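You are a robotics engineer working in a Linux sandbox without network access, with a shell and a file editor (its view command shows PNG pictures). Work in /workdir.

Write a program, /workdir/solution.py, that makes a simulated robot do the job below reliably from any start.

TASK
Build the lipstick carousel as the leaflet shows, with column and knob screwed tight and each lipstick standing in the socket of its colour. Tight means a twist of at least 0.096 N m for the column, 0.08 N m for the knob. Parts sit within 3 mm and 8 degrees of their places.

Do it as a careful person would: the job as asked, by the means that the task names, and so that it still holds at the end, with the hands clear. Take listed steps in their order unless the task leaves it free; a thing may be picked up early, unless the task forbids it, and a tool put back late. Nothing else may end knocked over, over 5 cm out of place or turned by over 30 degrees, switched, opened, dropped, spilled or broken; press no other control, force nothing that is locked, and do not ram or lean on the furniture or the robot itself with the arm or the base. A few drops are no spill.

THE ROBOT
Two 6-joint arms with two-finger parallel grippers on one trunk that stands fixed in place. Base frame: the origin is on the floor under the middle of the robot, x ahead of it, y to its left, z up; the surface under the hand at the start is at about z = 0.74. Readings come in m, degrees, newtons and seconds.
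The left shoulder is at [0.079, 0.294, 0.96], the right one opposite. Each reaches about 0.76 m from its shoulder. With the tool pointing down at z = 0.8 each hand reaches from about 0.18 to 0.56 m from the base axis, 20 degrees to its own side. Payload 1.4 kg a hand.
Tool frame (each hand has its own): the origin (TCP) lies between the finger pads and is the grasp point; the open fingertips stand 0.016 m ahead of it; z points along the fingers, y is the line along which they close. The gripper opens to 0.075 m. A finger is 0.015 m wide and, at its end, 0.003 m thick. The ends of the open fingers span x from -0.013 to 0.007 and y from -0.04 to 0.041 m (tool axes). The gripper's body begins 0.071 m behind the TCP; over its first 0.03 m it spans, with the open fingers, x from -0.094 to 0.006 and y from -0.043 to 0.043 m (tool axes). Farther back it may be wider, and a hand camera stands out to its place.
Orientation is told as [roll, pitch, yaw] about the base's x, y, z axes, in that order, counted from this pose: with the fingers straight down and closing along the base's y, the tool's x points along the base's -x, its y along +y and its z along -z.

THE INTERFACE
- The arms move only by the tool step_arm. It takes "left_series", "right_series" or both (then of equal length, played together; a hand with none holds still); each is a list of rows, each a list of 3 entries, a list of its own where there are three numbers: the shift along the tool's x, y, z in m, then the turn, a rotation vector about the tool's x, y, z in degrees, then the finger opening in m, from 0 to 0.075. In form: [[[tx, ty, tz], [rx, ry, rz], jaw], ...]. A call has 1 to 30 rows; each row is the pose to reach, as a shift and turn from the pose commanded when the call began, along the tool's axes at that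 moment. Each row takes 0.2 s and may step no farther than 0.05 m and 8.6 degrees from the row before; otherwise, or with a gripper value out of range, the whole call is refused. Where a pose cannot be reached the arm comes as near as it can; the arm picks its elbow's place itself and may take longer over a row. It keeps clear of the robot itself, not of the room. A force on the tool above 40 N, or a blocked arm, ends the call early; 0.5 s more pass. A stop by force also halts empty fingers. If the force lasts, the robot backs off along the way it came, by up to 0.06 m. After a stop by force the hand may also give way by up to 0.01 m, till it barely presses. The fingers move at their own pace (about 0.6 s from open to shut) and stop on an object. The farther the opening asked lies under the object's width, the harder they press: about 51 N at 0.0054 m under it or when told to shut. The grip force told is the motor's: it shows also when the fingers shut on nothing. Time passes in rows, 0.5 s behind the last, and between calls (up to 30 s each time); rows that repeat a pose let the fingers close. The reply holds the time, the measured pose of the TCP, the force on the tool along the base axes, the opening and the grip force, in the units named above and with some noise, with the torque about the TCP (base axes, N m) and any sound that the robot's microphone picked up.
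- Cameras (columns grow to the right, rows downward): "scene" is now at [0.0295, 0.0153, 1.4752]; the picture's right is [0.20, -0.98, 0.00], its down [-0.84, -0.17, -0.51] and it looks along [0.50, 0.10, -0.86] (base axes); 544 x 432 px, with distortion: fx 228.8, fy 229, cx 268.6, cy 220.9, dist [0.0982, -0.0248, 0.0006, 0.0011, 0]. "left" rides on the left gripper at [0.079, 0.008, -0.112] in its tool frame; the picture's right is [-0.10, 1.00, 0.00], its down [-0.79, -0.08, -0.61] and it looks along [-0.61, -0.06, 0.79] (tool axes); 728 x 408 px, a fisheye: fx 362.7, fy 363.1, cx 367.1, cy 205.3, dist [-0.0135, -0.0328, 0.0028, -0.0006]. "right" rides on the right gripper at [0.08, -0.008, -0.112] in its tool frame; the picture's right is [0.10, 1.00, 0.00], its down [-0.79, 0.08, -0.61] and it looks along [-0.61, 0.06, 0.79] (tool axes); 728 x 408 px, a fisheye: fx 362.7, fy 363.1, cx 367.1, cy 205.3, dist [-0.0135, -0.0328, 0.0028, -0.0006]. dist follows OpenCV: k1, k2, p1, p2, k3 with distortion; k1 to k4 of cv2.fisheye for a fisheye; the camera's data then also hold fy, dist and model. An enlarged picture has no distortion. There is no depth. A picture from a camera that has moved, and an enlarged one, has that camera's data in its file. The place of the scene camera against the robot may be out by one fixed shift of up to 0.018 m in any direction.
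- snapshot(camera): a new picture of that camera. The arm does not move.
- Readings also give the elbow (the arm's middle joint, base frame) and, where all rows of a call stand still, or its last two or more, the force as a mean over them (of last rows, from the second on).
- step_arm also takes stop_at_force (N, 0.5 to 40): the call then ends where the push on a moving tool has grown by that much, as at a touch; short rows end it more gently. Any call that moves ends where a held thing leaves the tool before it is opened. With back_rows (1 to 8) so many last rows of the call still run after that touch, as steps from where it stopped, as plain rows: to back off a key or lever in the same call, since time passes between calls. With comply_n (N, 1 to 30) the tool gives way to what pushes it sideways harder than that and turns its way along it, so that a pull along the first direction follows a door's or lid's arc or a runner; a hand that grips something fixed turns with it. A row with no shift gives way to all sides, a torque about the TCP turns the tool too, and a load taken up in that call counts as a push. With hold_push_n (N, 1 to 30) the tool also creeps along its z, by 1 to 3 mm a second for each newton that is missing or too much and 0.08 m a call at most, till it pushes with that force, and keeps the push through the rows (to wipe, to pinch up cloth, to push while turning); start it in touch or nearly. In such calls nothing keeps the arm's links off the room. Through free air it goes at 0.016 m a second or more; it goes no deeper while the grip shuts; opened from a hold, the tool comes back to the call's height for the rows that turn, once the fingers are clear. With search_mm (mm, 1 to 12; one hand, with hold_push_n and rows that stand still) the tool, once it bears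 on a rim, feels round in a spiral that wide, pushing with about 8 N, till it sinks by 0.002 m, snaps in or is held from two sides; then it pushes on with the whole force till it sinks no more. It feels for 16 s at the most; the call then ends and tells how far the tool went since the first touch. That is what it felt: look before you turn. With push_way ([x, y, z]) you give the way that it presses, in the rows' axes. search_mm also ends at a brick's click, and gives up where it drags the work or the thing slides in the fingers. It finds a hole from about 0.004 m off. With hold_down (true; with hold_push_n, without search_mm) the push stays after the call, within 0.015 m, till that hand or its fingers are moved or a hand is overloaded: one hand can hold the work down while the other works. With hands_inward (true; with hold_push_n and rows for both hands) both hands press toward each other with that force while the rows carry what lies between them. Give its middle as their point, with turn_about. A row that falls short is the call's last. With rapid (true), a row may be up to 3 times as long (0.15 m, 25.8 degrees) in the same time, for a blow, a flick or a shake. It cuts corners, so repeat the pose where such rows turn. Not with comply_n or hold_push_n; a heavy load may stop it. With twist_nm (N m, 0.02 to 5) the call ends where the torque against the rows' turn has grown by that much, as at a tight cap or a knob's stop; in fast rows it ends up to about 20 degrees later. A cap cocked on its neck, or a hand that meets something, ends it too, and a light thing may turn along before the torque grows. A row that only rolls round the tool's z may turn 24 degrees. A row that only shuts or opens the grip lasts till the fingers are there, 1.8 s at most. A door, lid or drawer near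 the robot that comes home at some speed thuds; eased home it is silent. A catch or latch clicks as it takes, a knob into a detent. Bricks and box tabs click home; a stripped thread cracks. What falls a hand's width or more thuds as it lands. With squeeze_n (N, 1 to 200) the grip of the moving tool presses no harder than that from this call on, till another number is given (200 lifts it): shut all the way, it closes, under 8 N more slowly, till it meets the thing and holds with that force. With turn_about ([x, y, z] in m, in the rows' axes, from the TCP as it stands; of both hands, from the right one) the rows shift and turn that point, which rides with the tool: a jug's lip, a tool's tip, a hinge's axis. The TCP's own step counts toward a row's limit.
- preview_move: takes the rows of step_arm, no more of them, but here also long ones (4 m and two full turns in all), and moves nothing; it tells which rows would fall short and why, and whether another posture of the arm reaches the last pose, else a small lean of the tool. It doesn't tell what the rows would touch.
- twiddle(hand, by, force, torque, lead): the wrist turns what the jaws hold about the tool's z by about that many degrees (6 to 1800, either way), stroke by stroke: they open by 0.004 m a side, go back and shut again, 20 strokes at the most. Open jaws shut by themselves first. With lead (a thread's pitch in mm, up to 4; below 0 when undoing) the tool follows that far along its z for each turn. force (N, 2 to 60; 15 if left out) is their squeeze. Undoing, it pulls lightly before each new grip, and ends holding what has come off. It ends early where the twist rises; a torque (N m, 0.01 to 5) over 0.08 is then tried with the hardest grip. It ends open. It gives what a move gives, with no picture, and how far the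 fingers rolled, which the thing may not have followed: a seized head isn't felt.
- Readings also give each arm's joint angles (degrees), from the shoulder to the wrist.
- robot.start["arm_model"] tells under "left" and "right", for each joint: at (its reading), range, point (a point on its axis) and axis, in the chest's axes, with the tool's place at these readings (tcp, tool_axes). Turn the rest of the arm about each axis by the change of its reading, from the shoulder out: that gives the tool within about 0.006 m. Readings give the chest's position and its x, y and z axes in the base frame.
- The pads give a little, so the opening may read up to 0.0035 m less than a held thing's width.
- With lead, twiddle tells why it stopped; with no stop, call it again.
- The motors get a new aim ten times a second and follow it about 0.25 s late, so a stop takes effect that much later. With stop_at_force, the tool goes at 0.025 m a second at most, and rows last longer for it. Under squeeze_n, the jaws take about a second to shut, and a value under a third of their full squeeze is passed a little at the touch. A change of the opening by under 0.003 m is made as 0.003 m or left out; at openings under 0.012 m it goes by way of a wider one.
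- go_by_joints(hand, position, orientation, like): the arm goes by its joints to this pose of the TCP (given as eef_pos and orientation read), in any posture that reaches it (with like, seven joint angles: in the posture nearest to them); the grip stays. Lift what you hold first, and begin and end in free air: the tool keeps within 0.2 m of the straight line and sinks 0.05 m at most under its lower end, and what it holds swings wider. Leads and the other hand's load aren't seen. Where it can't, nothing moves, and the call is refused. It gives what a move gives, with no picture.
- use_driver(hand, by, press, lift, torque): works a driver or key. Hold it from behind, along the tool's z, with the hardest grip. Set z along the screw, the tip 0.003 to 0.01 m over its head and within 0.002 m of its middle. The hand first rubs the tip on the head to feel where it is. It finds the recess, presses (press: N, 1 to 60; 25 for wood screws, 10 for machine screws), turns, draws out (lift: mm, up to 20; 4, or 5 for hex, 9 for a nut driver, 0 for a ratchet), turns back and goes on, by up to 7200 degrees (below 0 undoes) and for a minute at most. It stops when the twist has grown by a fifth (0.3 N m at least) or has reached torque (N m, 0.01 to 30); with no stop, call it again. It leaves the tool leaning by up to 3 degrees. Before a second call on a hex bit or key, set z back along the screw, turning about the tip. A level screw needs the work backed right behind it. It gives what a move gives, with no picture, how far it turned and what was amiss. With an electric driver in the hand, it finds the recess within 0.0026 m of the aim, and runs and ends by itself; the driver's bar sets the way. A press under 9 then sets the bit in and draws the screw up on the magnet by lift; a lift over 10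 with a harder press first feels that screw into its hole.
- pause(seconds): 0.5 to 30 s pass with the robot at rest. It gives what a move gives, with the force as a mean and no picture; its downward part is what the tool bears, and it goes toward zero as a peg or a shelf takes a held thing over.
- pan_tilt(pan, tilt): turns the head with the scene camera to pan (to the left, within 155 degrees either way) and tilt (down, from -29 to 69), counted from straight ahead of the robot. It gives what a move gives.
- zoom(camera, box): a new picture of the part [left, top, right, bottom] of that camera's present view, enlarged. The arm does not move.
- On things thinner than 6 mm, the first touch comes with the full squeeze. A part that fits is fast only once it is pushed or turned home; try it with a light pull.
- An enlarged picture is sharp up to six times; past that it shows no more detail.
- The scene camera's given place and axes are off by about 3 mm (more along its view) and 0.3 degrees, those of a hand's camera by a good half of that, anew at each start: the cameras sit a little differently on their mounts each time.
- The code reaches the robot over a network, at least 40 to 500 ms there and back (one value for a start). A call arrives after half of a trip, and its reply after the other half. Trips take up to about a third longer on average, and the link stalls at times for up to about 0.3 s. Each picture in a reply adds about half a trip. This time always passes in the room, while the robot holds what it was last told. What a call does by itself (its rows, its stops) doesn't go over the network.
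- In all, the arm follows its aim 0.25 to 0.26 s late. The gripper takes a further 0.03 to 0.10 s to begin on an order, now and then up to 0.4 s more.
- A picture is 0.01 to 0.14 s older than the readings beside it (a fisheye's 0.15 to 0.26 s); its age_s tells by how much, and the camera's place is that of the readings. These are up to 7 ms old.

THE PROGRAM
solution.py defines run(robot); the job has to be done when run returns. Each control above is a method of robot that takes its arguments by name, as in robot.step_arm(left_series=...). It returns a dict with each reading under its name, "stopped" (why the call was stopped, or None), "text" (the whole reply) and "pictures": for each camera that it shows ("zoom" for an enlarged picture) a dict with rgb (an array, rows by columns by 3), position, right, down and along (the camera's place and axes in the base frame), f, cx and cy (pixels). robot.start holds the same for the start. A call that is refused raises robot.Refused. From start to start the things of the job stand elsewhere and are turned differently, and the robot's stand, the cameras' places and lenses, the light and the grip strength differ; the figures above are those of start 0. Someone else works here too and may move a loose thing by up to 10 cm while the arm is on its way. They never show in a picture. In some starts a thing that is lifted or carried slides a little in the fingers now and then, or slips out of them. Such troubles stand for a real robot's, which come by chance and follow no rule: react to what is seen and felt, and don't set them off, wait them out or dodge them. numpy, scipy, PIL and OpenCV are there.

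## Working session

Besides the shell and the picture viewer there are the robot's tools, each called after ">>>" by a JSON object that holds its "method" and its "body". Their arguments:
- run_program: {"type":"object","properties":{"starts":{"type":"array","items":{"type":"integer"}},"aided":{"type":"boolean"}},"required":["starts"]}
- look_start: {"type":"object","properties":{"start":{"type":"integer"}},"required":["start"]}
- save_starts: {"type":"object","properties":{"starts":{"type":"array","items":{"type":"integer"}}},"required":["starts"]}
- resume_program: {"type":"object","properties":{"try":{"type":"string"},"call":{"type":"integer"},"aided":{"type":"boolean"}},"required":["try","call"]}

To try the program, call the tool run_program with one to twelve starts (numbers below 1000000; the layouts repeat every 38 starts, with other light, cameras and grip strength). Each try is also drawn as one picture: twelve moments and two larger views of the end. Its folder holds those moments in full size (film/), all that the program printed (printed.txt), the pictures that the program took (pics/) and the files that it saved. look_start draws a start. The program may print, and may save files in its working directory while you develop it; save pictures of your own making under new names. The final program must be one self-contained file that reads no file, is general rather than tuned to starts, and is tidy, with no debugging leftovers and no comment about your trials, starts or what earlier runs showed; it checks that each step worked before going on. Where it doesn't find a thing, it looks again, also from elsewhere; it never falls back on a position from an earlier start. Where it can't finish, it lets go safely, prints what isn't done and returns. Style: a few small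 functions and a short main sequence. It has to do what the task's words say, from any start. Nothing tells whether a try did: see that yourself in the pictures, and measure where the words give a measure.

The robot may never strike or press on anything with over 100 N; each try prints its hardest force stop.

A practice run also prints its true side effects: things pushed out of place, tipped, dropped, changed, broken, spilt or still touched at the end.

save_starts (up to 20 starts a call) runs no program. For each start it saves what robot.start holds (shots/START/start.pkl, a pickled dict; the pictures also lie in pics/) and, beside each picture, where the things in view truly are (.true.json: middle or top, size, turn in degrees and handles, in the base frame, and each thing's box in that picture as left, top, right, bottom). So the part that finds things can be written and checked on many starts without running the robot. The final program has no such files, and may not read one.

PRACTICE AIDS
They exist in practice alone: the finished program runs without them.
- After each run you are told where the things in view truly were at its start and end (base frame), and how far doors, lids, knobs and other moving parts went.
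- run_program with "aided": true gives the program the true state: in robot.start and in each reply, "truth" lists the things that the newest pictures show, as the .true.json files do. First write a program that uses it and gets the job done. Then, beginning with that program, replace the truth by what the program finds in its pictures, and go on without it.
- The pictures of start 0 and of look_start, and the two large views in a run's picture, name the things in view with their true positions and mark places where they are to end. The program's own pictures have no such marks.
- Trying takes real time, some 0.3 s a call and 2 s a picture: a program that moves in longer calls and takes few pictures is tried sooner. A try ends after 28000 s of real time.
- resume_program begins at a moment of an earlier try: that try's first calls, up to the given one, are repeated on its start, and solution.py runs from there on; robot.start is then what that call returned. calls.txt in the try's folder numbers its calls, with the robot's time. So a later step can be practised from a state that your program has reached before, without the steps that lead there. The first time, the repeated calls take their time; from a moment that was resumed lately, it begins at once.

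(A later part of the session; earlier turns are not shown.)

```bash
cd /workdir; wc -l src/*; cat src/10_* src/20_* src/25_*
```

```text
   113 src/10_geometry.py
   172 src/20_shapes.py
   111 src/25_parts.py
   299 src/30_vision.py
   226 src/35_finding.py
    57 src/40_gripper.py
   108 src/45_kinematics.py
   219 src/50_arm.py
   135 src/55_grips.py
   174 src/60_bench.py
   146 src/65_search.py
   157 src/68_planning.py
   204 src/70_handling.py
   139 src/80_main.py
  2260 total
"""Builds the lipstick carousel: ring, lower tier, dividers, column, upper tier, knob, lipsticks.

All places are 4x4 poses in the board's frame: the origin is where the post's axis meets the
board's top, x points away from the robot, z up. Lengths are in metres, angles in radians.
"""
import collections
import contextlib
import functools

import cv2
import numpy as np
from scipy import ndimage
from scipy.optimize import linear_sum_assignment
from scipy.sparse.csgraph import dijkstra
from scipy.spatial.distance import cdist
from scipy.spatial.transform import Rotation

MM = 0.001
DEG = np.pi / 180
X, Y, Z = np.eye(3)
HERE = np.eye(4)
RANDOM = np.random.default_rng(0)
inv = np.linalg.inv
norm = np.linalg.norm


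# ---------------------------------------------------------------- poses

def unit(v):
    return v / (norm(v, axis=-1, keepdims=True) + 1e-12)


def pose(turn=(0, 0, 0), at=(0, 0, 0)):
    """Poses from rotation vectors and places; stacks are allowed."""
    turn, at = np.broadcast_arrays(np.asarray(turn, float), np.asarray(at, float))
    T = np.tile(np.eye(4), turn.shape[:-1] + (1, 1))
    T[..., :3, :3] = Rotation.from_rotvec(turn.reshape(-1, 3).copy()).as_matrix().reshape(turn.shape + (3,))
    T[..., :3, 3] = at
    return T


def shift(x=0.0, y=0.0, z=0.0):
    return pose(at=np.stack(np.broadcast_arrays(x, y, z), -1))


def spin(axis, angle):
    return pose(np.multiply.outer(angle, axis))


def frame(z, at, x=X):
    """The pose at a place with this z axis and its x axis as near to the given one as may be."""
    z = unit(np.asarray(z, float))
    y = np.cross(z, x)
    y = unit(y if norm(y) > 1e-3 else np.cross(z, Y + Z / 2))
    T = pose(at=at)
    T[:3, :3] = np.column_stack([np.cross(y, z), y, z])
    return T


def carry(T, points):
    """Points moved by a pose, or by each pose of a stack."""
    points = np.asarray(points, float)
    at = T[..., :3, 3] if points.ndim == 1 else T[..., None, :3, 3]
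    return points @ np.swapaxes(T[..., :3, :3], -1, -2) + at


def nudge(T, twist):
    """A pose turned about its own origin by twist[:3] and shifted by twist[3:], in outer axes."""
    twist = np.asarray(twist, float)
    out = pose(twist[..., :3]) @ T
    out[..., :3, 3] = T[..., :3, 3] + twist[..., 3:]
    return out


def gap(A, B):
    """The twist that nudges A onto B."""
    turn = B[..., :3, :3] @ np.swapaxes(A[..., :3, :3], -1, -2)
    turn = Rotation.from_matrix(turn.reshape(-1, 3, 3)).as_rotvec().reshape(turn.shape[:-1])
    return np.concatenate([turn, B[..., :3, 3] - A[..., :3, 3]], -1)


def between(A, B, step, turn=6 * DEG):
    """Poses on the straight way from A to B, at most a step or a turn apart; B is the last."""
    twist = gap(A, B)
    count = int(np.ceil(max(norm(twist[:3]) / turn, norm(twist[3:]) / step, 1)))
    return nudge(A, np.outer(np.arange(1, count + 1) / count, twist))


def spread(turn, move, axes=np.eye(3)):
    """The covariance of a twist, from standard deviations about and along the given axes."""
    both = np.kron(np.eye(2), axes)
    return both @ np.diag(np.r_[np.ones(3) * turn, np.ones(3) * move] ** 2) @ both.T


def repivot(offset):
    """Maps a twist about one point to the same motion told about a point this much farther on."""
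    A = np.eye(6)
    A[3:, :3] = np.cross(offset, np.eye(3))
    return A


def grid(*axes):
    """All combinations of the given values, one in each row."""
    return np.stack(np.meshgrid(*axes, indexing="ij"), -1).reshape(-1, len(axes))


def circle(count):
    turn = np.arange(count) * 2 * np.pi / count
    return np.column_stack([np.cos(turn), np.sin(turn), 0 * turn])


class Trouble(Exception):
    """A step did not work out."""
# ---------------------------------------------------------------- shapes

class Shape:
    """A rigid thing: solids for clearance and hiding, and the edges by which pictures show it.

    The methods that build it take millimetres. Each edge names the colour on its inner side.
    """

    def __init__(self):
        self.tubes, self.boxes, self.balls = np.zeros((0, 6)), np.zeros((0, 6)), np.zeros((0, 4))
        self.rims, self.domes, self.flanks, self.bands, self.lines = [], [], [], [], []
        self.low, self.high = np.zeros(3), np.zeros(3)

    def reach_to(self, low, high):
        self.low, self.high = np.minimum(self.low, low), np.maximum(self.high, high)
        return self

    def tube(self, outer, low, high, inner=None, at=(0, 0)):
        inner = -outer if inner is None else inner
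        row = [*at, (outer + inner) / 2, (outer - inner) / 2, (high + low) / 2, (high - low) / 2]
        self.tubes = np.vstack([self.tubes, np.array(row) * MM])
        return self.reach_to(np.r_[np.subtract(at, outer), low] * MM, np.r_[np.add(at, outer), high] * MM)

    def box(self, low, high):
        low, high = np.minimum(low, high) * MM, np.maximum(low, high) * MM
        self.boxes = np.vstack([self.boxes, np.r_[high + low, high - low] / 2])
        return self.reach_to(low, high)

    def of_balls(self, balls):
        """Rows of x, y, z and radius, in metres."""
        self.balls = balls
        self.low, self.high = (balls[:, :3] - balls[:, 3:]).min(0), (balls[:, :3] + balls[:, 3:]).max(0)
        return self

    def rim(self, radius, height, colour, at=(0, 0), outline=False):
        """A level circle. With a radius below 0 it rims a hole; outline keeps only the far side
        (1) or the near side (-1)."""
        self.rims.append((np.r_[at, height] * MM, radius * MM, colour, outline))
        return self

    def dome(self, radius, low, high, colour):
        """The outline of the upper half of an ellipsoid."""
        self.domes.append((low * MM * Z, np.array([radius, radius, high - low]) * MM, colour))
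        return self

    def flank(self, start, end, radius, colour, side=None):
        """The two sides of a round bar as the eye sees them, or only the one toward side."""
        self.flanks.append((np.array(start) * MM, np.array(end) * MM, radius * MM, colour, side))
        return self

    def line(self, start, end, out, colour):
        self.lines.append((np.array(start) * MM, np.array(end) * MM, np.array(out, float), colour))
        return self

    def band(self, radius, low, high, colour):
        """The two edges of a band round a bar of this colour."""
        self.bands += [(radius * MM, low * MM, Z, colour), (radius * MM, high * MM, -Z, colour)]
        return self

    def bar(self, radius, low, high, colour, bevel=0.8):
        """An upright round bar with its whole outline."""
        self.tube(radius, low, high).flank((0, 0, low + 2), (0, 0, high - 2), radius, colour)
        return self.rim(radius, low + bevel, colour, outline=-1).rim(radius, high - bevel, colour, outline=1)

    def distance(self, points):
        """How far points in the shape's own frame lie outside it."""
        p = points.astype(np.float32)[..., None, :]
        best = np.full(points.shape[:-1], 9.0, np.float32)
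        if len(self.tubes):
            x, y, middle, wall, level, height = self.tubes.T.astype(np.float32)
            a = np.abs(np.hypot(p[..., 0] - x, p[..., 1] - y) - middle) - wall
            b = np.abs(p[..., 2] - level) - height
            best = np.where((a > 0) & (b > 0), np.hypot(a, b), np.maximum(a, b)).min(-1)
        if len(self.boxes):
            boxes = self.boxes.astype(np.float32)
            a, b, c = (np.abs(p[..., i] - boxes[:, i]) - boxes[:, i + 3] for i in range(3))
            out = np.sqrt(np.maximum(a, 0) ** 2 + np.maximum(b, 0) ** 2 + np.maximum(c, 0) ** 2)
            best = np.minimum(best, (out + np.minimum(np.maximum(np.maximum(a, b), c), 0)).min(-1))
        if len(self.balls):
            best = np.minimum(best, (cdist(points, self.balls[:, :3]) - self.balls[:, 3]).min(-1))
        return best

    def skin(self):
        """Points on the outside, as balls of no size."""
        points = []
        for x, y, middle, wall, level, height in self.tubes:
            round_it = (middle + wall) * circle(int(8 + (middle + wall) / (2.5 * MM))) + [x, y, level]
            points += [round_it + z * Z for z in np.linspace(-height, height, 2 + int(height / (8 * MM)))]
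        for box in self.boxes:
            points.append(box[:3] + grid(*(np.linspace(-a, a, 2 + int(a / (8 * MM))) for a in box[3:])))
        return np.pad(np.vstack(points), ((0, 0), (0, 1)))

    def edges(self, eye, pitch):
        """Points on the edges, about pitch apart, with directions along and out, and colours."""
        found = []

        def stretch(start, end, out, colour):
            count = int(np.clip(norm(end - start) / pitch, 3, 110))
            points = start + np.outer((np.arange(count) + 0.5) / count, end - start)
            found.append((points, np.tile(unit(end - start), (count, 1)), np.tile(out, (count, 1)), colour))

        for middle, radius, colour, outline in self.rims:
            out = circle(int(np.clip(2 * np.pi * abs(radius) / pitch, 12, 140)))
            if outline:
                facing = ((eye - middle - radius * out) * out).sum(1) > 0
                out = out[facing == (outline * (eye[2] - middle[2]) < 0)]
            found.append((middle + abs(radius) * out, np.cross(Z, out), np.sign(radius) * out, colour))
        for middle, scale, colour in self.domes:
            toward = (eye - middle) / scale
            cos = 1 / max(norm(toward), 1)
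            ball = carry(frame(toward, cos * unit(toward)), np.sqrt(1 - cos ** 2) * circle(int(7 * scale[0] / pitch) + 9))
            ball = ball[ball[:, 2] > 0]
            out = unit(ball / scale)
            found.append((middle + scale * ball, unit(np.cross(out, eye - middle - scale * ball)), out, colour))
        for start, end, radius, colour, side in self.flanks:
            along = unit(end - start)
            toward = eye - start - ((eye - start) @ along) * along
            cos = radius / max(norm(toward), radius)
            if cos < 1:
                for sign in (-1, 1):
                    out = cos * unit(toward) + sign * np.sqrt(1 - cos ** 2) * np.cross(along, unit(toward))
                    if side is None or min(out @ np.transpose(side)) > 0:
                        stretch(start + radius * out, end + radius * out, out, colour)
        for radius, level, out, colour in self.bands:
            front = circle(40)[circle(40) @ unit(eye * [1, 1, 0]) > 0.5]
            found.append((radius * front + level * Z, np.cross(Z, front), np.tile(out, (len(front), 1)), colour))
        for line in self.lines:
            stretch(*line)
        colours = np.concatenate([np.full(len(edge[0]), edge[3], object) for edge in found])
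        return *(np.vstack([edge[i] for edge in found]) for i in range(3)), colours


def bounds(shape, T):
    middle, half = carry(T, (shape.high + shape.low) / 2), np.abs(T[:3, :3]) @ (shape.high - shape.low) / 2
    return middle - half, middle + half


def nearby(points, things, reach):
    """Those of the things that come within reach of the box round the points."""
    low, high = points.min(0) - reach, points.max(0) + reach
    return [thing for thing in things for a, b in [bounds(*thing)] if (a < high).all() and (b > low).all()]


def clearance(points, things, most=30 * MM):
    """The distance from points to the nearest of things, a list of (shape, pose), up to most."""
    flat = points.reshape(-1, 3).astype(np.float32)
    best = np.broadcast_to(most, points.shape[:-1]).astype(np.float32).reshape(-1)
    columns = np.ascontiguousarray(flat.T)
    for shape, T in things:
        low, high = np.float32(bounds(shape, T))[..., None]
        near = np.flatnonzero(((columns + best > low) & (columns - best < high)).all(0))
        if len(near):
            best[near] = np.minimum(best[near], shape.distance((flat[near] - T[:3, 3]) @ T[:3, :3]))
    return best.reshape(points.shape[:-1])


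def room_for(balls, poses, things, most=30 * MM):
    """For each pose of a set of balls, how far the set stays clear of things."""
    return (clearance(carry(poses, balls[:, :3]), things, most + balls[:, 3]) - balls[:, 3]).min(-1)


RAY = np.r_[1.5, 2.3, 3.2, 4.5, 6, 8, np.arange(10, 40, 2.5), np.geomspace(40, 400, 45)] * MM


def in_sight(eye, points, things):
    """Which of the points the eye can see past things."""
    if not len(points):
        return np.zeros(0, bool)
    steps = np.minimum(RAY, norm(eye - points, axis=1)[:, None])
    rays = points[:, None] + steps[..., None] * unit(eye - points)[:, None]
    width = np.maximum(steps - 40 * MM, 0) / 100
    return (clearance(rays, nearby(rays[:, [0, -1]].reshape(-1, 3), things, 0), width + 1 * MM) >= width).all(1)
# ---------------------------------------------------------------- the kit, in millimetres

TABLE = -12 * MM
HOLDERS = [(66, -108), (66, -160), (66, -212), (8, -108), (8, -160)]
PEGS = [(-62, -108), (-62, -190)]
RACK = [(48, 88), (48, 118), (48, 148), (48, 178)]


def make_board():
    """The board with its holders, pegs and rack, and the rim of the foot where that belongs."""
    s = Shape().box((-99.3, -389.3, -12), (99.3, 389.3, 0))
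    for sign in (-1, 1):
        for level, way in ((-1, Z), (-9, -Z)):
            s.flank((sign * 98.6, -385, level), (sign * 98.6, 385, level), 1, "board", [sign * X, way])
            s.flank((-95, sign * 388.5, level), (95, sign * 388.5, level), 1, "board", [sign * Y, way])
    s.rim(59.8, 14, "bright", outline=1).rim(60.1, 13.7, "bright", outline=-1)
    for at in HOLDERS:
        s.tube(14.8, 0, 7.5, 10.8, at).rim(14.8, 7.8, "bright", at).rim(-10.75, 7.9, "bright", at)
    for at in PEGS:
        s.tube(4.5, 0, 8, at=at).rim(4.5, 8.3, "bright", at)
    for x, y in RACK:
        for sign in (-1, 1):
            s.box((x - 20, y + sign * 2, 0), (x + 20, y + sign * 5, 12))
    return s


def beyond_board(x, y):
    return np.maximum(np.abs(x) - 0.1, np.abs(y) - 0.39)


BOARD = make_board()
ROOM = (Shape().box((-235, -600, -200), (600, 600, -12)).box((-900, -800, -200), (800, -585, 900))
        .box((-900, 660, -200), (800, 800, 900)).box((570, -800, -200), (800, 800, 900)))
STAND = (Shape().box((-80, -422, 795), (167, 422, 860)).tube(35, 850, 1600, at=(-35, 0))
         .tube(45, 850, 975, at=(60, 300)).tube(45, 850, 975, at=(60, -300)))


def make_foot():
    s = Shape().tube(59.8, 0, 13.7).tube(5, 12, 66)
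    return s.rim(59.8, 14, "bright", outline=1).rim(60.1, 13.7, "bright", outline=-1)


def make_ring():
    return Shape().tube(23.9, 0, 7.7, 5.8).rim(23.9, 7.7, "bright").rim(-5.6, 7.7, "bright")


def make_lower_tier():
    s = Shape().tube(77.5, 0, 5, 5.6).tube(77, 0, 19.6, 74.8).tube(13.8, 0, 29.3, 5.6)
    s.rim(77.2, 19.9, "bright").rim(-74.3, 19.9, "bright").rim(78.1, 2, "bright", outline=-1)
    s.rim(13.9, 29.4, "bright").rim(-5.4, 29.5, "bright")
    for way in circle(4):
        for side in np.outer((-1, 1), np.cross(Z, way)):
            s.box(16.8 * way + 2 * side, 73.2 * way + 4.8 * side + 14.6 * Z)
            for off, out in ((1.85, -side), (5, side)):
                s.line(22 * way + off * side + 14.9 * Z, 68 * way + off * side + 14.9 * Z, out, "bright")
    return s


SOCKETS = 42 * circle(5)[:, :2]


def make_upper_tier():
    s = Shape().tube(57.8, 0, 4.5, 5.6).tube(12.3, 0, 23.5, 5.6)
    s.rim(58, 4.7, "bright", outline=1).rim(58, 3.5, "bright", outline=-1)
    s.rim(12.4, 23.6, "any").rim(-5.4, 23.6, "bright")
    for at in SOCKETS:
        s.tube(13.4, 0, 21.3, 10.8, at)
        for side, level in ((1, 21.6), (-1, 19.5)):
            s.rim(13.7, level, "vivid", at, side).rim(-10.2, level, "vivid", at, side)
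    return s


def make_divider():
    s = Shape().box((-25, -1.5, 0), (25, 1.5, 60))
    for y in (-1.5, 1.5):
        for sign in (-1, 1):
            s.line((-22, y, 30 + sign * 30), (22, y, 30 + sign * 30), sign * Z + Y * y, "any")
            s.line((sign * 25, y, 3), (sign * 25, y, 57), sign * X + Y * y, "any")
    for x, z in grid([-25, 25], [0, 60]):
        s.line((x, -1, z), (x, 1, z), unit(np.array([x, 0, z - 30])), "rose")
    return s


def make_column():
    s = Shape().bar(12.4, 0, 50, "gold").rim(-5.3, 0, "any")
    return s.tube(5, 0, 86).flank((0, 0, 53), (0, 0, 84), 4.9, "gold").rim(4.8, 85.5, "gold", outline=1)


def make_knob():
    s = Shape().tube(13.3, 11.5, 24.2).tube(6, 0, 27).tube(9.6, 0, 16).dome(13.7, 23.2, 27.4, "gold")
    s.flank((0, 0, 13), (0, 0, 23), 13.6, "gold").flank((0, 0, 1), (0, 0, 7), 9.8, "gold")
    s.rim(13.7, 11.7, "gold", outline=-1).rim(13.8, 24.8, "any", outline=-1)
    return s.rim(10, 0, "any").rim(-5.45, 0, "any")


def make_lipstick(colour):
    s = Shape().tube(9.7, 0, 72).rim(9.8, 0.5, colour, outline=-1).rim(9.3, 71, colour, outline=1)
    s.flank((0, 0, 2), (0, 0, 18), 9.7, colour).flank((0, 0, 29), (0, 0, 70), 9.55, colour)
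    return s.band(10, 19.8, 26.5, colour)


def make_leaflet():
    """The sheet, from the middle of its lower edge, with the wedge that it lies on."""
    s = Shape().box((-8, -211, -200), (297, 211, 0)).line((0, -205, 0), (0, 205, 0), -X, "white")
    for sign in (-1, 1):
        s.line((5, sign * 210, 0), (290, sign * 210, 0), sign * Y, "white")
    return s


LEAFLET = make_leaflet()
SLOPE = shift(z=-6 * MM) @ spin(Y, -60 * DEG)
```

```bash
cd /workdir; cat src/30_*
```

```text
# ---------------------------------------------------------------- pictures

WOOD = np.array([0.22, 0.40])
# Each colour is a patch in the plane of log(red / green) and log(green / blue): the two ends
# of its middle line and its half width.
COLOURS = {
    "wood": ((0.21, 0.38), (0.28, 0.50), 0.06),
    "board": ((-0.08, 0.06), (-0.04, 0.12), 0.05),
    "white": ((0.04, 0.07), (0.10, 0.19), 0.05),
    "gold": ((0.12, 0.40), (0.42, 1.05), 0.065),
    "rose": ((0.26, 0.04), (0.53, 0.07), 0.07),
    "red": ((0.95, 0.03), (1.60, 0.03), 0.2),
    "orange": ((0.64, 0.68), (0.79, 1.10), 0.14),
    "brown": ((0.40, 0.30), (0.56, 0.52), 0.08),
    "pink": ((0.35, -0.10), (0.63, -0.07), 0.07),
    "purple": ((0.55, -0.32), (0.82, -0.68), 0.14),
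}


class View:
    """A picture with its lens and its place. The robot's own parts are masked out."""

    def __init__(self, picture, place, cast=(0, 0)):
        self.lens = {key: value for key, value in picture.items() if key != "rgb"}
        self.rgb, self.place, self.cast = picture["rgb"], place, np.asarray(cast, np.float32)
        self.masked = np.zeros(self.rgb.shape[:2], np.uint8)
        self.fence = None
        self.maps = {}
        if picture.get("model") == "fisheye":
            cv2.circle(self.masked, (int(picture["cx"]), int(picture["cy"])), int(picture["f"] * 1.48),
                       2, int(picture["f"]))

    def project(self, points):
        x, y, z = np.moveaxis((points - self.place[:3, 3]) @ self.place[:3, :3], -1, 0)
        lens, k = self.lens, self.lens.get("dist")
        if lens.get("model") == "fisheye":
            r = np.hypot(x, y) + 1e-9
            t = np.minimum(np.arctan2(r, z), 1.3)
            scale = t * np.polyval([*k[::-1], 1], t * t) / r
            a, b = x * scale, y * scale
        else:
            a, b = x / np.maximum(z, 1e-3), y / np.maximum(z, 1e-3)
            if k is not None:
                r2 = np.minimum(a * a + b * b, 3.5)
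                scale = np.polyval([k[4], k[1], k[0], 1], r2)
                a, b = (a * scale + 2 * k[2] * a * b + k[3] * (r2 + 2 * a * a),
                        b * scale + 2 * k[3] * a * b + k[2] * (r2 + 2 * b * b))
        return np.stack([lens["f"] * a + lens["cx"], lens.get("fy", lens["f"]) * b + lens["cy"]], -1)

    def pick(self, image, pixels, outside=0, how=cv2.INTER_LINEAR):
        """The values of an image of this view's size at any array of pixel places."""
        flat = np.clip(pixels.reshape(-1, 2), -9, 9999).astype(np.float32)
        rows = np.pad(flat, ((0, 512 - len(flat) % 512), (0, 0))).reshape(-1, 512, 2)
        values = cv2.remap(image, rows, None, how, borderValue=outside)
        return values.reshape(-1, *image.shape[2:])[:len(flat)].reshape(pixels.shape[:-1] + image.shape[2:])

    def mask(self, outlines, margin, state=2):
        """Masks the convex hull of each set of points, widened by margin pixels.

        Where the state is only 1, what lies before the view's fence still shows.
        """
        covered = np.zeros_like(self.masked)
        for points in outlines:
            if ((points - self.place[:3, 3]) @ self.place[:3, 2]).max() > 0:
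                hull = cv2.convexHull(np.clip(self.project(points), -9999, 9999).round().astype(np.int32))
                cv2.fillConvexPoly(covered, hull, state)
                cv2.polylines(covered, [hull], True, state, 2 * margin + 1)
        self.masked = np.maximum(self.masked, covered)

    def shows(self, points, pixels=None):
        """Which points are in the picture and not behind the robot."""
        pixels = self.project(points) if pixels is None else pixels
        state = self.pick(self.masked, pixels, 2, cv2.INTER_NEAREST)
        if self.fence is None:
            return state == 0
        return state <= (points @ self.fence[:3] > self.fence[3])

    def pixel_size(self, point):
        return norm(point - self.place[:3, 3]) / self.lens["f"]

    def tint(self, rgb):
        log = np.log(np.maximum(rgb, 0) + 4, dtype=np.float32)
        return log[..., :2] - log[..., 1:] - self.cast

    def likeness(self, colour):
        """For each pixel, how well it has this colour, from 0 to 1."""
        if "tint" not in self.maps:
            self.maps["tint"] = self.tint(cv2.GaussianBlur(self.rgb.astype(np.float32), (0, 0), 1.0))
        if colour not in self.maps:
            if colour == "dark":
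                grey = self.rgb.mean(2, dtype=np.float32)
                self.maps[colour] = 1 - grey / (cv2.GaussianBlur(grey, (0, 0), self.lens["f"] / 45) + 1)
            elif colour == "vivid":
                self.maps[colour] = np.clip(2.5 * self.maps["tint"][..., 0] - 0.3, 0, 1)
            else:
                self.maps[colour] = likeness(self.maps["tint"], colour)
        return self.maps[colour]


def likeness(tint, colour):
    start, end, width = (np.array(value, np.float32) for value in COLOURS[colour])
    share = np.clip((tint - start) @ (end - start) / ((end - start) ** 2).sum(), 0, 1)
    off = ((tint - start - share[..., None] * (end - start)) ** 2).sum(-1) / width ** 2
    return 1 / (1 + off ** 2)


def colour_cast(picture):
    """How far a camera's colours are off, judged by the wooden table."""
    tint = View(picture, None).tint(cv2.blur(picture["rgb"], (5, 5)).astype(np.float32))
    tint = tint[picture["rgb"].mean(2) > 60] - WOOD
    cast = np.zeros(2)
    for reach in (0.14, 0.08, 0.05):
        near = norm(tint - cast, axis=1) < reach
        cast = np.median(tint[near], 0) if near.sum() > 500 else cast
    return cast


def find_edges(view, points, along, out, colours, reach):
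    """Seeks each edge across its line, within reach pixels.

    Returns the unit normals, the pixels found and which of them are plain enough to use.
    """
    pixels = view.project(points)
    tangent = unit(view.project(points + along * 1e-4) - pixels)
    normal = tangent[:, ::-1] * [1, -1]
    normal *= np.sign(((view.project(points + out * 1e-4) - pixels) * normal).sum(1))[:, None]
    stride = max(0.5, reach / 10)
    steps = np.arange(-reach - 5 * stride, reach + 5.01 * stride, stride)
    places = pixels[:, None] + steps[:, None] * normal[:, None]
    places = places + np.multiply.outer([-1, 0, 1], tangent)[:, :, None]
    rgb = view.pick(view.rgb, places, how=cv2.INTER_CUBIC).mean(0, dtype=np.float32)
    rgb = ndimage.gaussian_filter1d(rgb, 1.0, axis=1)
    level = rgb.mean((1, 2))[:, None, None] + 15
    fall = (rgb[:, 3:-5] - rgb[:, 5:-3]) / level
    tint = view.tint(rgb)
    strength, trust = norm(fall, axis=2) / 1.7, np.ones(fall.shape[:2])
    for colour in set(colours):
        rows = colours == colour
        if colour in ("bright", "dark"):
            strength[rows] = fall[rows].mean(2) * (1 if colour == "bright" else -1)
        elif colour == "vivid":
            strength[rows] = (np.ptp(rgb[rows, 3:-5], axis=2) - np.ptp(rgb[rows, 5:-3], axis=2)) / level[rows, 0]
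        elif colour == "board":
            strength[rows] = fall[rows] @ [-2.5, 1.5, 1.0]
        elif colour != "any":
            match = likeness(tint[rows], colour)
            trust[rows] = 0.1 + 0.9 * match[:, :-8] * (1 - 0.7 * match[:, 8:])
    steps, rows = steps[4:-4], np.arange(len(points))
    peak = (strength[:, 1:-1] >= strength[:, :-2]) & (strength[:, 1:-1] >= strength[:, 2:])
    score = (np.sqrt(np.maximum(strength, 0)) * trust * np.exp(-0.5 * (steps / reach) ** 2))[:, 1:-1] * peak
    best = score.argmax(1) + 1
    before, top, after = (strength[rows, best + k] for k in (-1, 0, 1))
    offset = steps[best] + stride * np.clip((before - after) / np.minimum(2 * (before + after - 2 * top), -1e-9), -1, 1)
    found = pixels + offset[:, None] * normal
    plain = (score.max(1) > 0.04) & (top > 0.025) & view.shows(points, found)
    return normal, found, plain


class Fit:
    """The pose that lays a shape's edges on those in the views, near a guess with a covariance.

    share is the part of the edges in sight that the pictures bear out, count their number, and
    info what they tell about a twist of the pose.
    """

    def __init__(self, shape, guess, doubt, views, hiders=(), reach=6 * MM, start=None, slop=0.12 * MM):
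        self.shape, self.pose, self.slop, sighted = shape, guess if start is None else start, slop, None
        for step in (1, 0.6, 0.35, 0.2, 0.1, 0):
            if sighted is None or norm(gap(sighted, self.pose) * np.repeat([0.04, 1], 3)) > 2 * MM:
                sighted = self.pose
                edges = [self.edges_in(view, hiders) for view in views]
            matches = [self.match(view, *edge, reach * step) for view, edge in zip(views, edges)]
            for _ in range(3):
                self.info, pull, self.count = map(sum, zip(*(self.weigh(*match) for match in matches)))
                self.doubt = inv(self.info + inv(doubt))
                self.pose = nudge(self.pose, self.doubt @ (pull - np.linalg.solve(doubt, gap(guess, self.pose))))
        self.total = sum(len(edge[0]) for edge in edges)
        self.share, self.merit = self.count / max(self.total, 15 + 6 * len(views)), self.count - 0.35 * self.total

    def edges_in(self, view, hiders):
        T, eye = self.pose, view.place[:3, 3]
        size = norm(T[:3, 3] - eye) / view.lens["f"]
        points, along, out, colours = self.shape.edges(carry(inv(T), eye), np.clip(5 * size, 1.2 * MM, 4 * MM))
        keep = view.shows(carry(T, points))
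        keep[keep] = in_sight(eye, carry(T, (points + 0.5 * MM * out)[keep]), [(self.shape, T), *hiders])
        return points[keep], along[keep], out[keep], colours[keep]

    def match(self, view, points, along, out, colours, reach):
        if not len(points):
            return view, points, np.zeros((0, 2)), np.zeros((0, 2)), 1.0, 1.0
        there, turn = carry(self.pose, points), self.pose[:3, :3].T
        size = np.median(norm(there - view.place[:3, 3], axis=1)) / view.lens["f"]
        noise = np.hypot(0.3, self.slop / size)
        reach = np.clip(reach / size, 5 * noise, 40)
        normal, found, plain = find_edges(view, there, along @ turn, out @ turn, colours, reach)
        return view, points[plain], normal[plain], found[plain], noise, max(1.3 * noise, reach / 5)

    def weigh(self, view, points, normal, found, noise, slack):
        there = carry(self.pose, points)
        pixels = view.project(there)
        miss = ((found - pixels) * normal).sum(1)
        slope = np.stack([((view.project(there + 1e-5 * e) - pixels) * normal).sum(1) / 1e-5 for e in (X, Y, Z)], 1)
        jacobian = np.hstack([np.cross(there - self.pose[:3, 3], slope), slope])
        weight = 1 / (1 + (miss / slack) ** 2) / slack ** 2 / (2 + len(points) / 60)
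        return (jacobian.T * weight) @ jacobian, (jacobian.T * weight) @ miss, (np.abs(miss) < 2.2 * noise).sum()


def climb(score, guess, doubt, rounds=8, count=300):
    """The pose near a guess that scores best, by drawing from a narrowing cloud of poses."""
    middle, cloud = np.zeros(6), doubt
    for _ in range(rounds):
        twists = RANDOM.multivariate_normal(middle, cloud, count, method="cholesky")
        far = (twists @ inv(doubt) * twists).sum(1)
        best = twists[np.argsort(0.002 * far - score(nudge(guess, twists)))[:count // 10]]
        cloud = 0.3 * cloud + 0.7 * (best - middle).T @ (best - middle) / len(best)
        middle = best.mean(0)
    return nudge(guess, middle)


def peaks(places, scores, count, apart):
    """The indices of the best scores whose places lie apart."""
    scores, found = scores.astype(float), []
    while len(found) < count and np.isfinite(scores).any():
        found.append(scores.argmax())
        scores[norm(places - places[found[-1]], axis=1) < apart] = -np.inf
    return found


def agreement(view, patches, poses):
    """How well, at each pose, the view has the colour of each patch (points, colour, weight)."""
    total = 0
    for points, colour, weight in patches:
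        there = carry(poses, points)
        pixels = view.project(there)
        match = view.pick(view.likeness(colour), pixels)
        total = total + weight * ((match - 0.4) * view.shows(there, pixels)).sum(-1)
    return total


def contrast(view, points, out, poses):
    """How much, at each pose, the view changes across a shape's edges."""
    if not len(points):
        return np.zeros(len(poses))
    some, image = RANDOM.permutation(len(points))[:90], np.log(cv2.blur(view.rgb, (3, 3)) + np.float32(8))
    inner, outer = (view.project(carry(poses, (points + side * out)[some]).astype(np.float32)) for side in (-1.3 * MM, 1.3 * MM))
    change = np.abs(view.pick(image, inner) - view.pick(image, outer)).max(-1)
    return (np.minimum(change, 0.2) * view.shows(carry(poses, points[some]), outer)).mean(-1)


def board_patches():
    """Points on and round the board with the colours that they should have."""
    flat = np.vstack([grid([-135, -112, -104, -96, -88, -65, 0, 65, 88, 96, 104, 112, 135], range(-375, 376, 25), [0]),
                      grid(range(-90, 91, 20), [-425, -402, -394, -386, -378, 378, 386, 394, 402, 425], [0])]) * MM
    on = beyond_board(*flat.T[:2]) < 0
    top = np.vstack([flat[on], 68 * MM * circle(30), 76 * MM * circle(30)])
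    top = top[BOARD.distance(top + 6 * MM * Z) > 5 * MM]
    foot = np.vstack([radius * MM * circle(30) for radius in (30, 46, 55)]) + 14 * MM * Z
    holders = np.vstack([13 * MM * circle(10) + np.r_[at, 8] * MM for at in HOLDERS])
    return [(top, "board", 1 / 300), (flat[~on] + TABLE * Z / 2, "wood", 1 / 300),
            (foot, "white", 1 / 150), (holders, "white", 1 / 200)]


BOARD_PATCHES = board_patches()


def locate_camera(view, doubt, hiders=()):
    """Corrects a view's place by the board that it shows. doubt is about the camera's own place.

    Returns what the picture told about that place, or None if it did not show the board well.
    """
    to_board = repivot(-view.place[:3, 3])
    doubt = to_board @ doubt @ to_board.T
    looseness = np.sqrt(np.trace(doubt[3:, 3:]))
    starts, least = [HERE], 30
    if looseness > 6 * MM:
        starts += [climb(lambda poses: agreement(view, BOARD_PATCHES, poses), HERE, doubt, 10) for _ in range(3)]
        least = 120
    fits = [Fit(BOARD, HERE, doubt, [view], hiders, np.clip(2 * looseness, 3 * MM, 6 * MM), start) for start in starts]
    best = max(fits, key=lambda fit: fit.count)
    if best.share < 0.45 or best.count < least:
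        return None
    view.place = inv(best.pose) @ view.place
    return to_board.T @ best.info @ to_board


def find_board(view):
    """The board's pose in the robot's frame from a view of the scene camera, or None."""
    def score(poses):
        return agreement(view, BOARD_PATCHES, poses)

    x, y, yaw = grid(np.arange(0.28, 0.7, 0.025), np.arange(-0.35, 0.36, 0.035), np.arange(-70, 71, 7) * DEG).T
    guesses = shift(x, y, 0.752) @ spin(Z, yaw)
    scores, fits = np.concatenate([score(some) for some in np.array_split(guesses, 20)]), []
    for guess in guesses[peaks(guesses[:, :3, 3], scores, 4, 0.06)]:
        guess = climb(score, guess, spread([0.3 * DEG, 0.3 * DEG, 4 * DEG], [20 * MM, 25 * MM, 10 * MM]))
        fits.append(Fit(BOARD, guess, spread([0.3 * DEG, 0.3 * DEG, 1 * DEG], 10 * MM), [view], reach=10 * MM))
    best = max(fits, key=lambda fit: fit.count * fit.share)
    foot_seen = view.shows(carry(best.pose, 60 * MM * circle(20))).mean() > 0.5
    return best.pose if best.share > 0.4 and best.count > 100 and foot_seen else None
```

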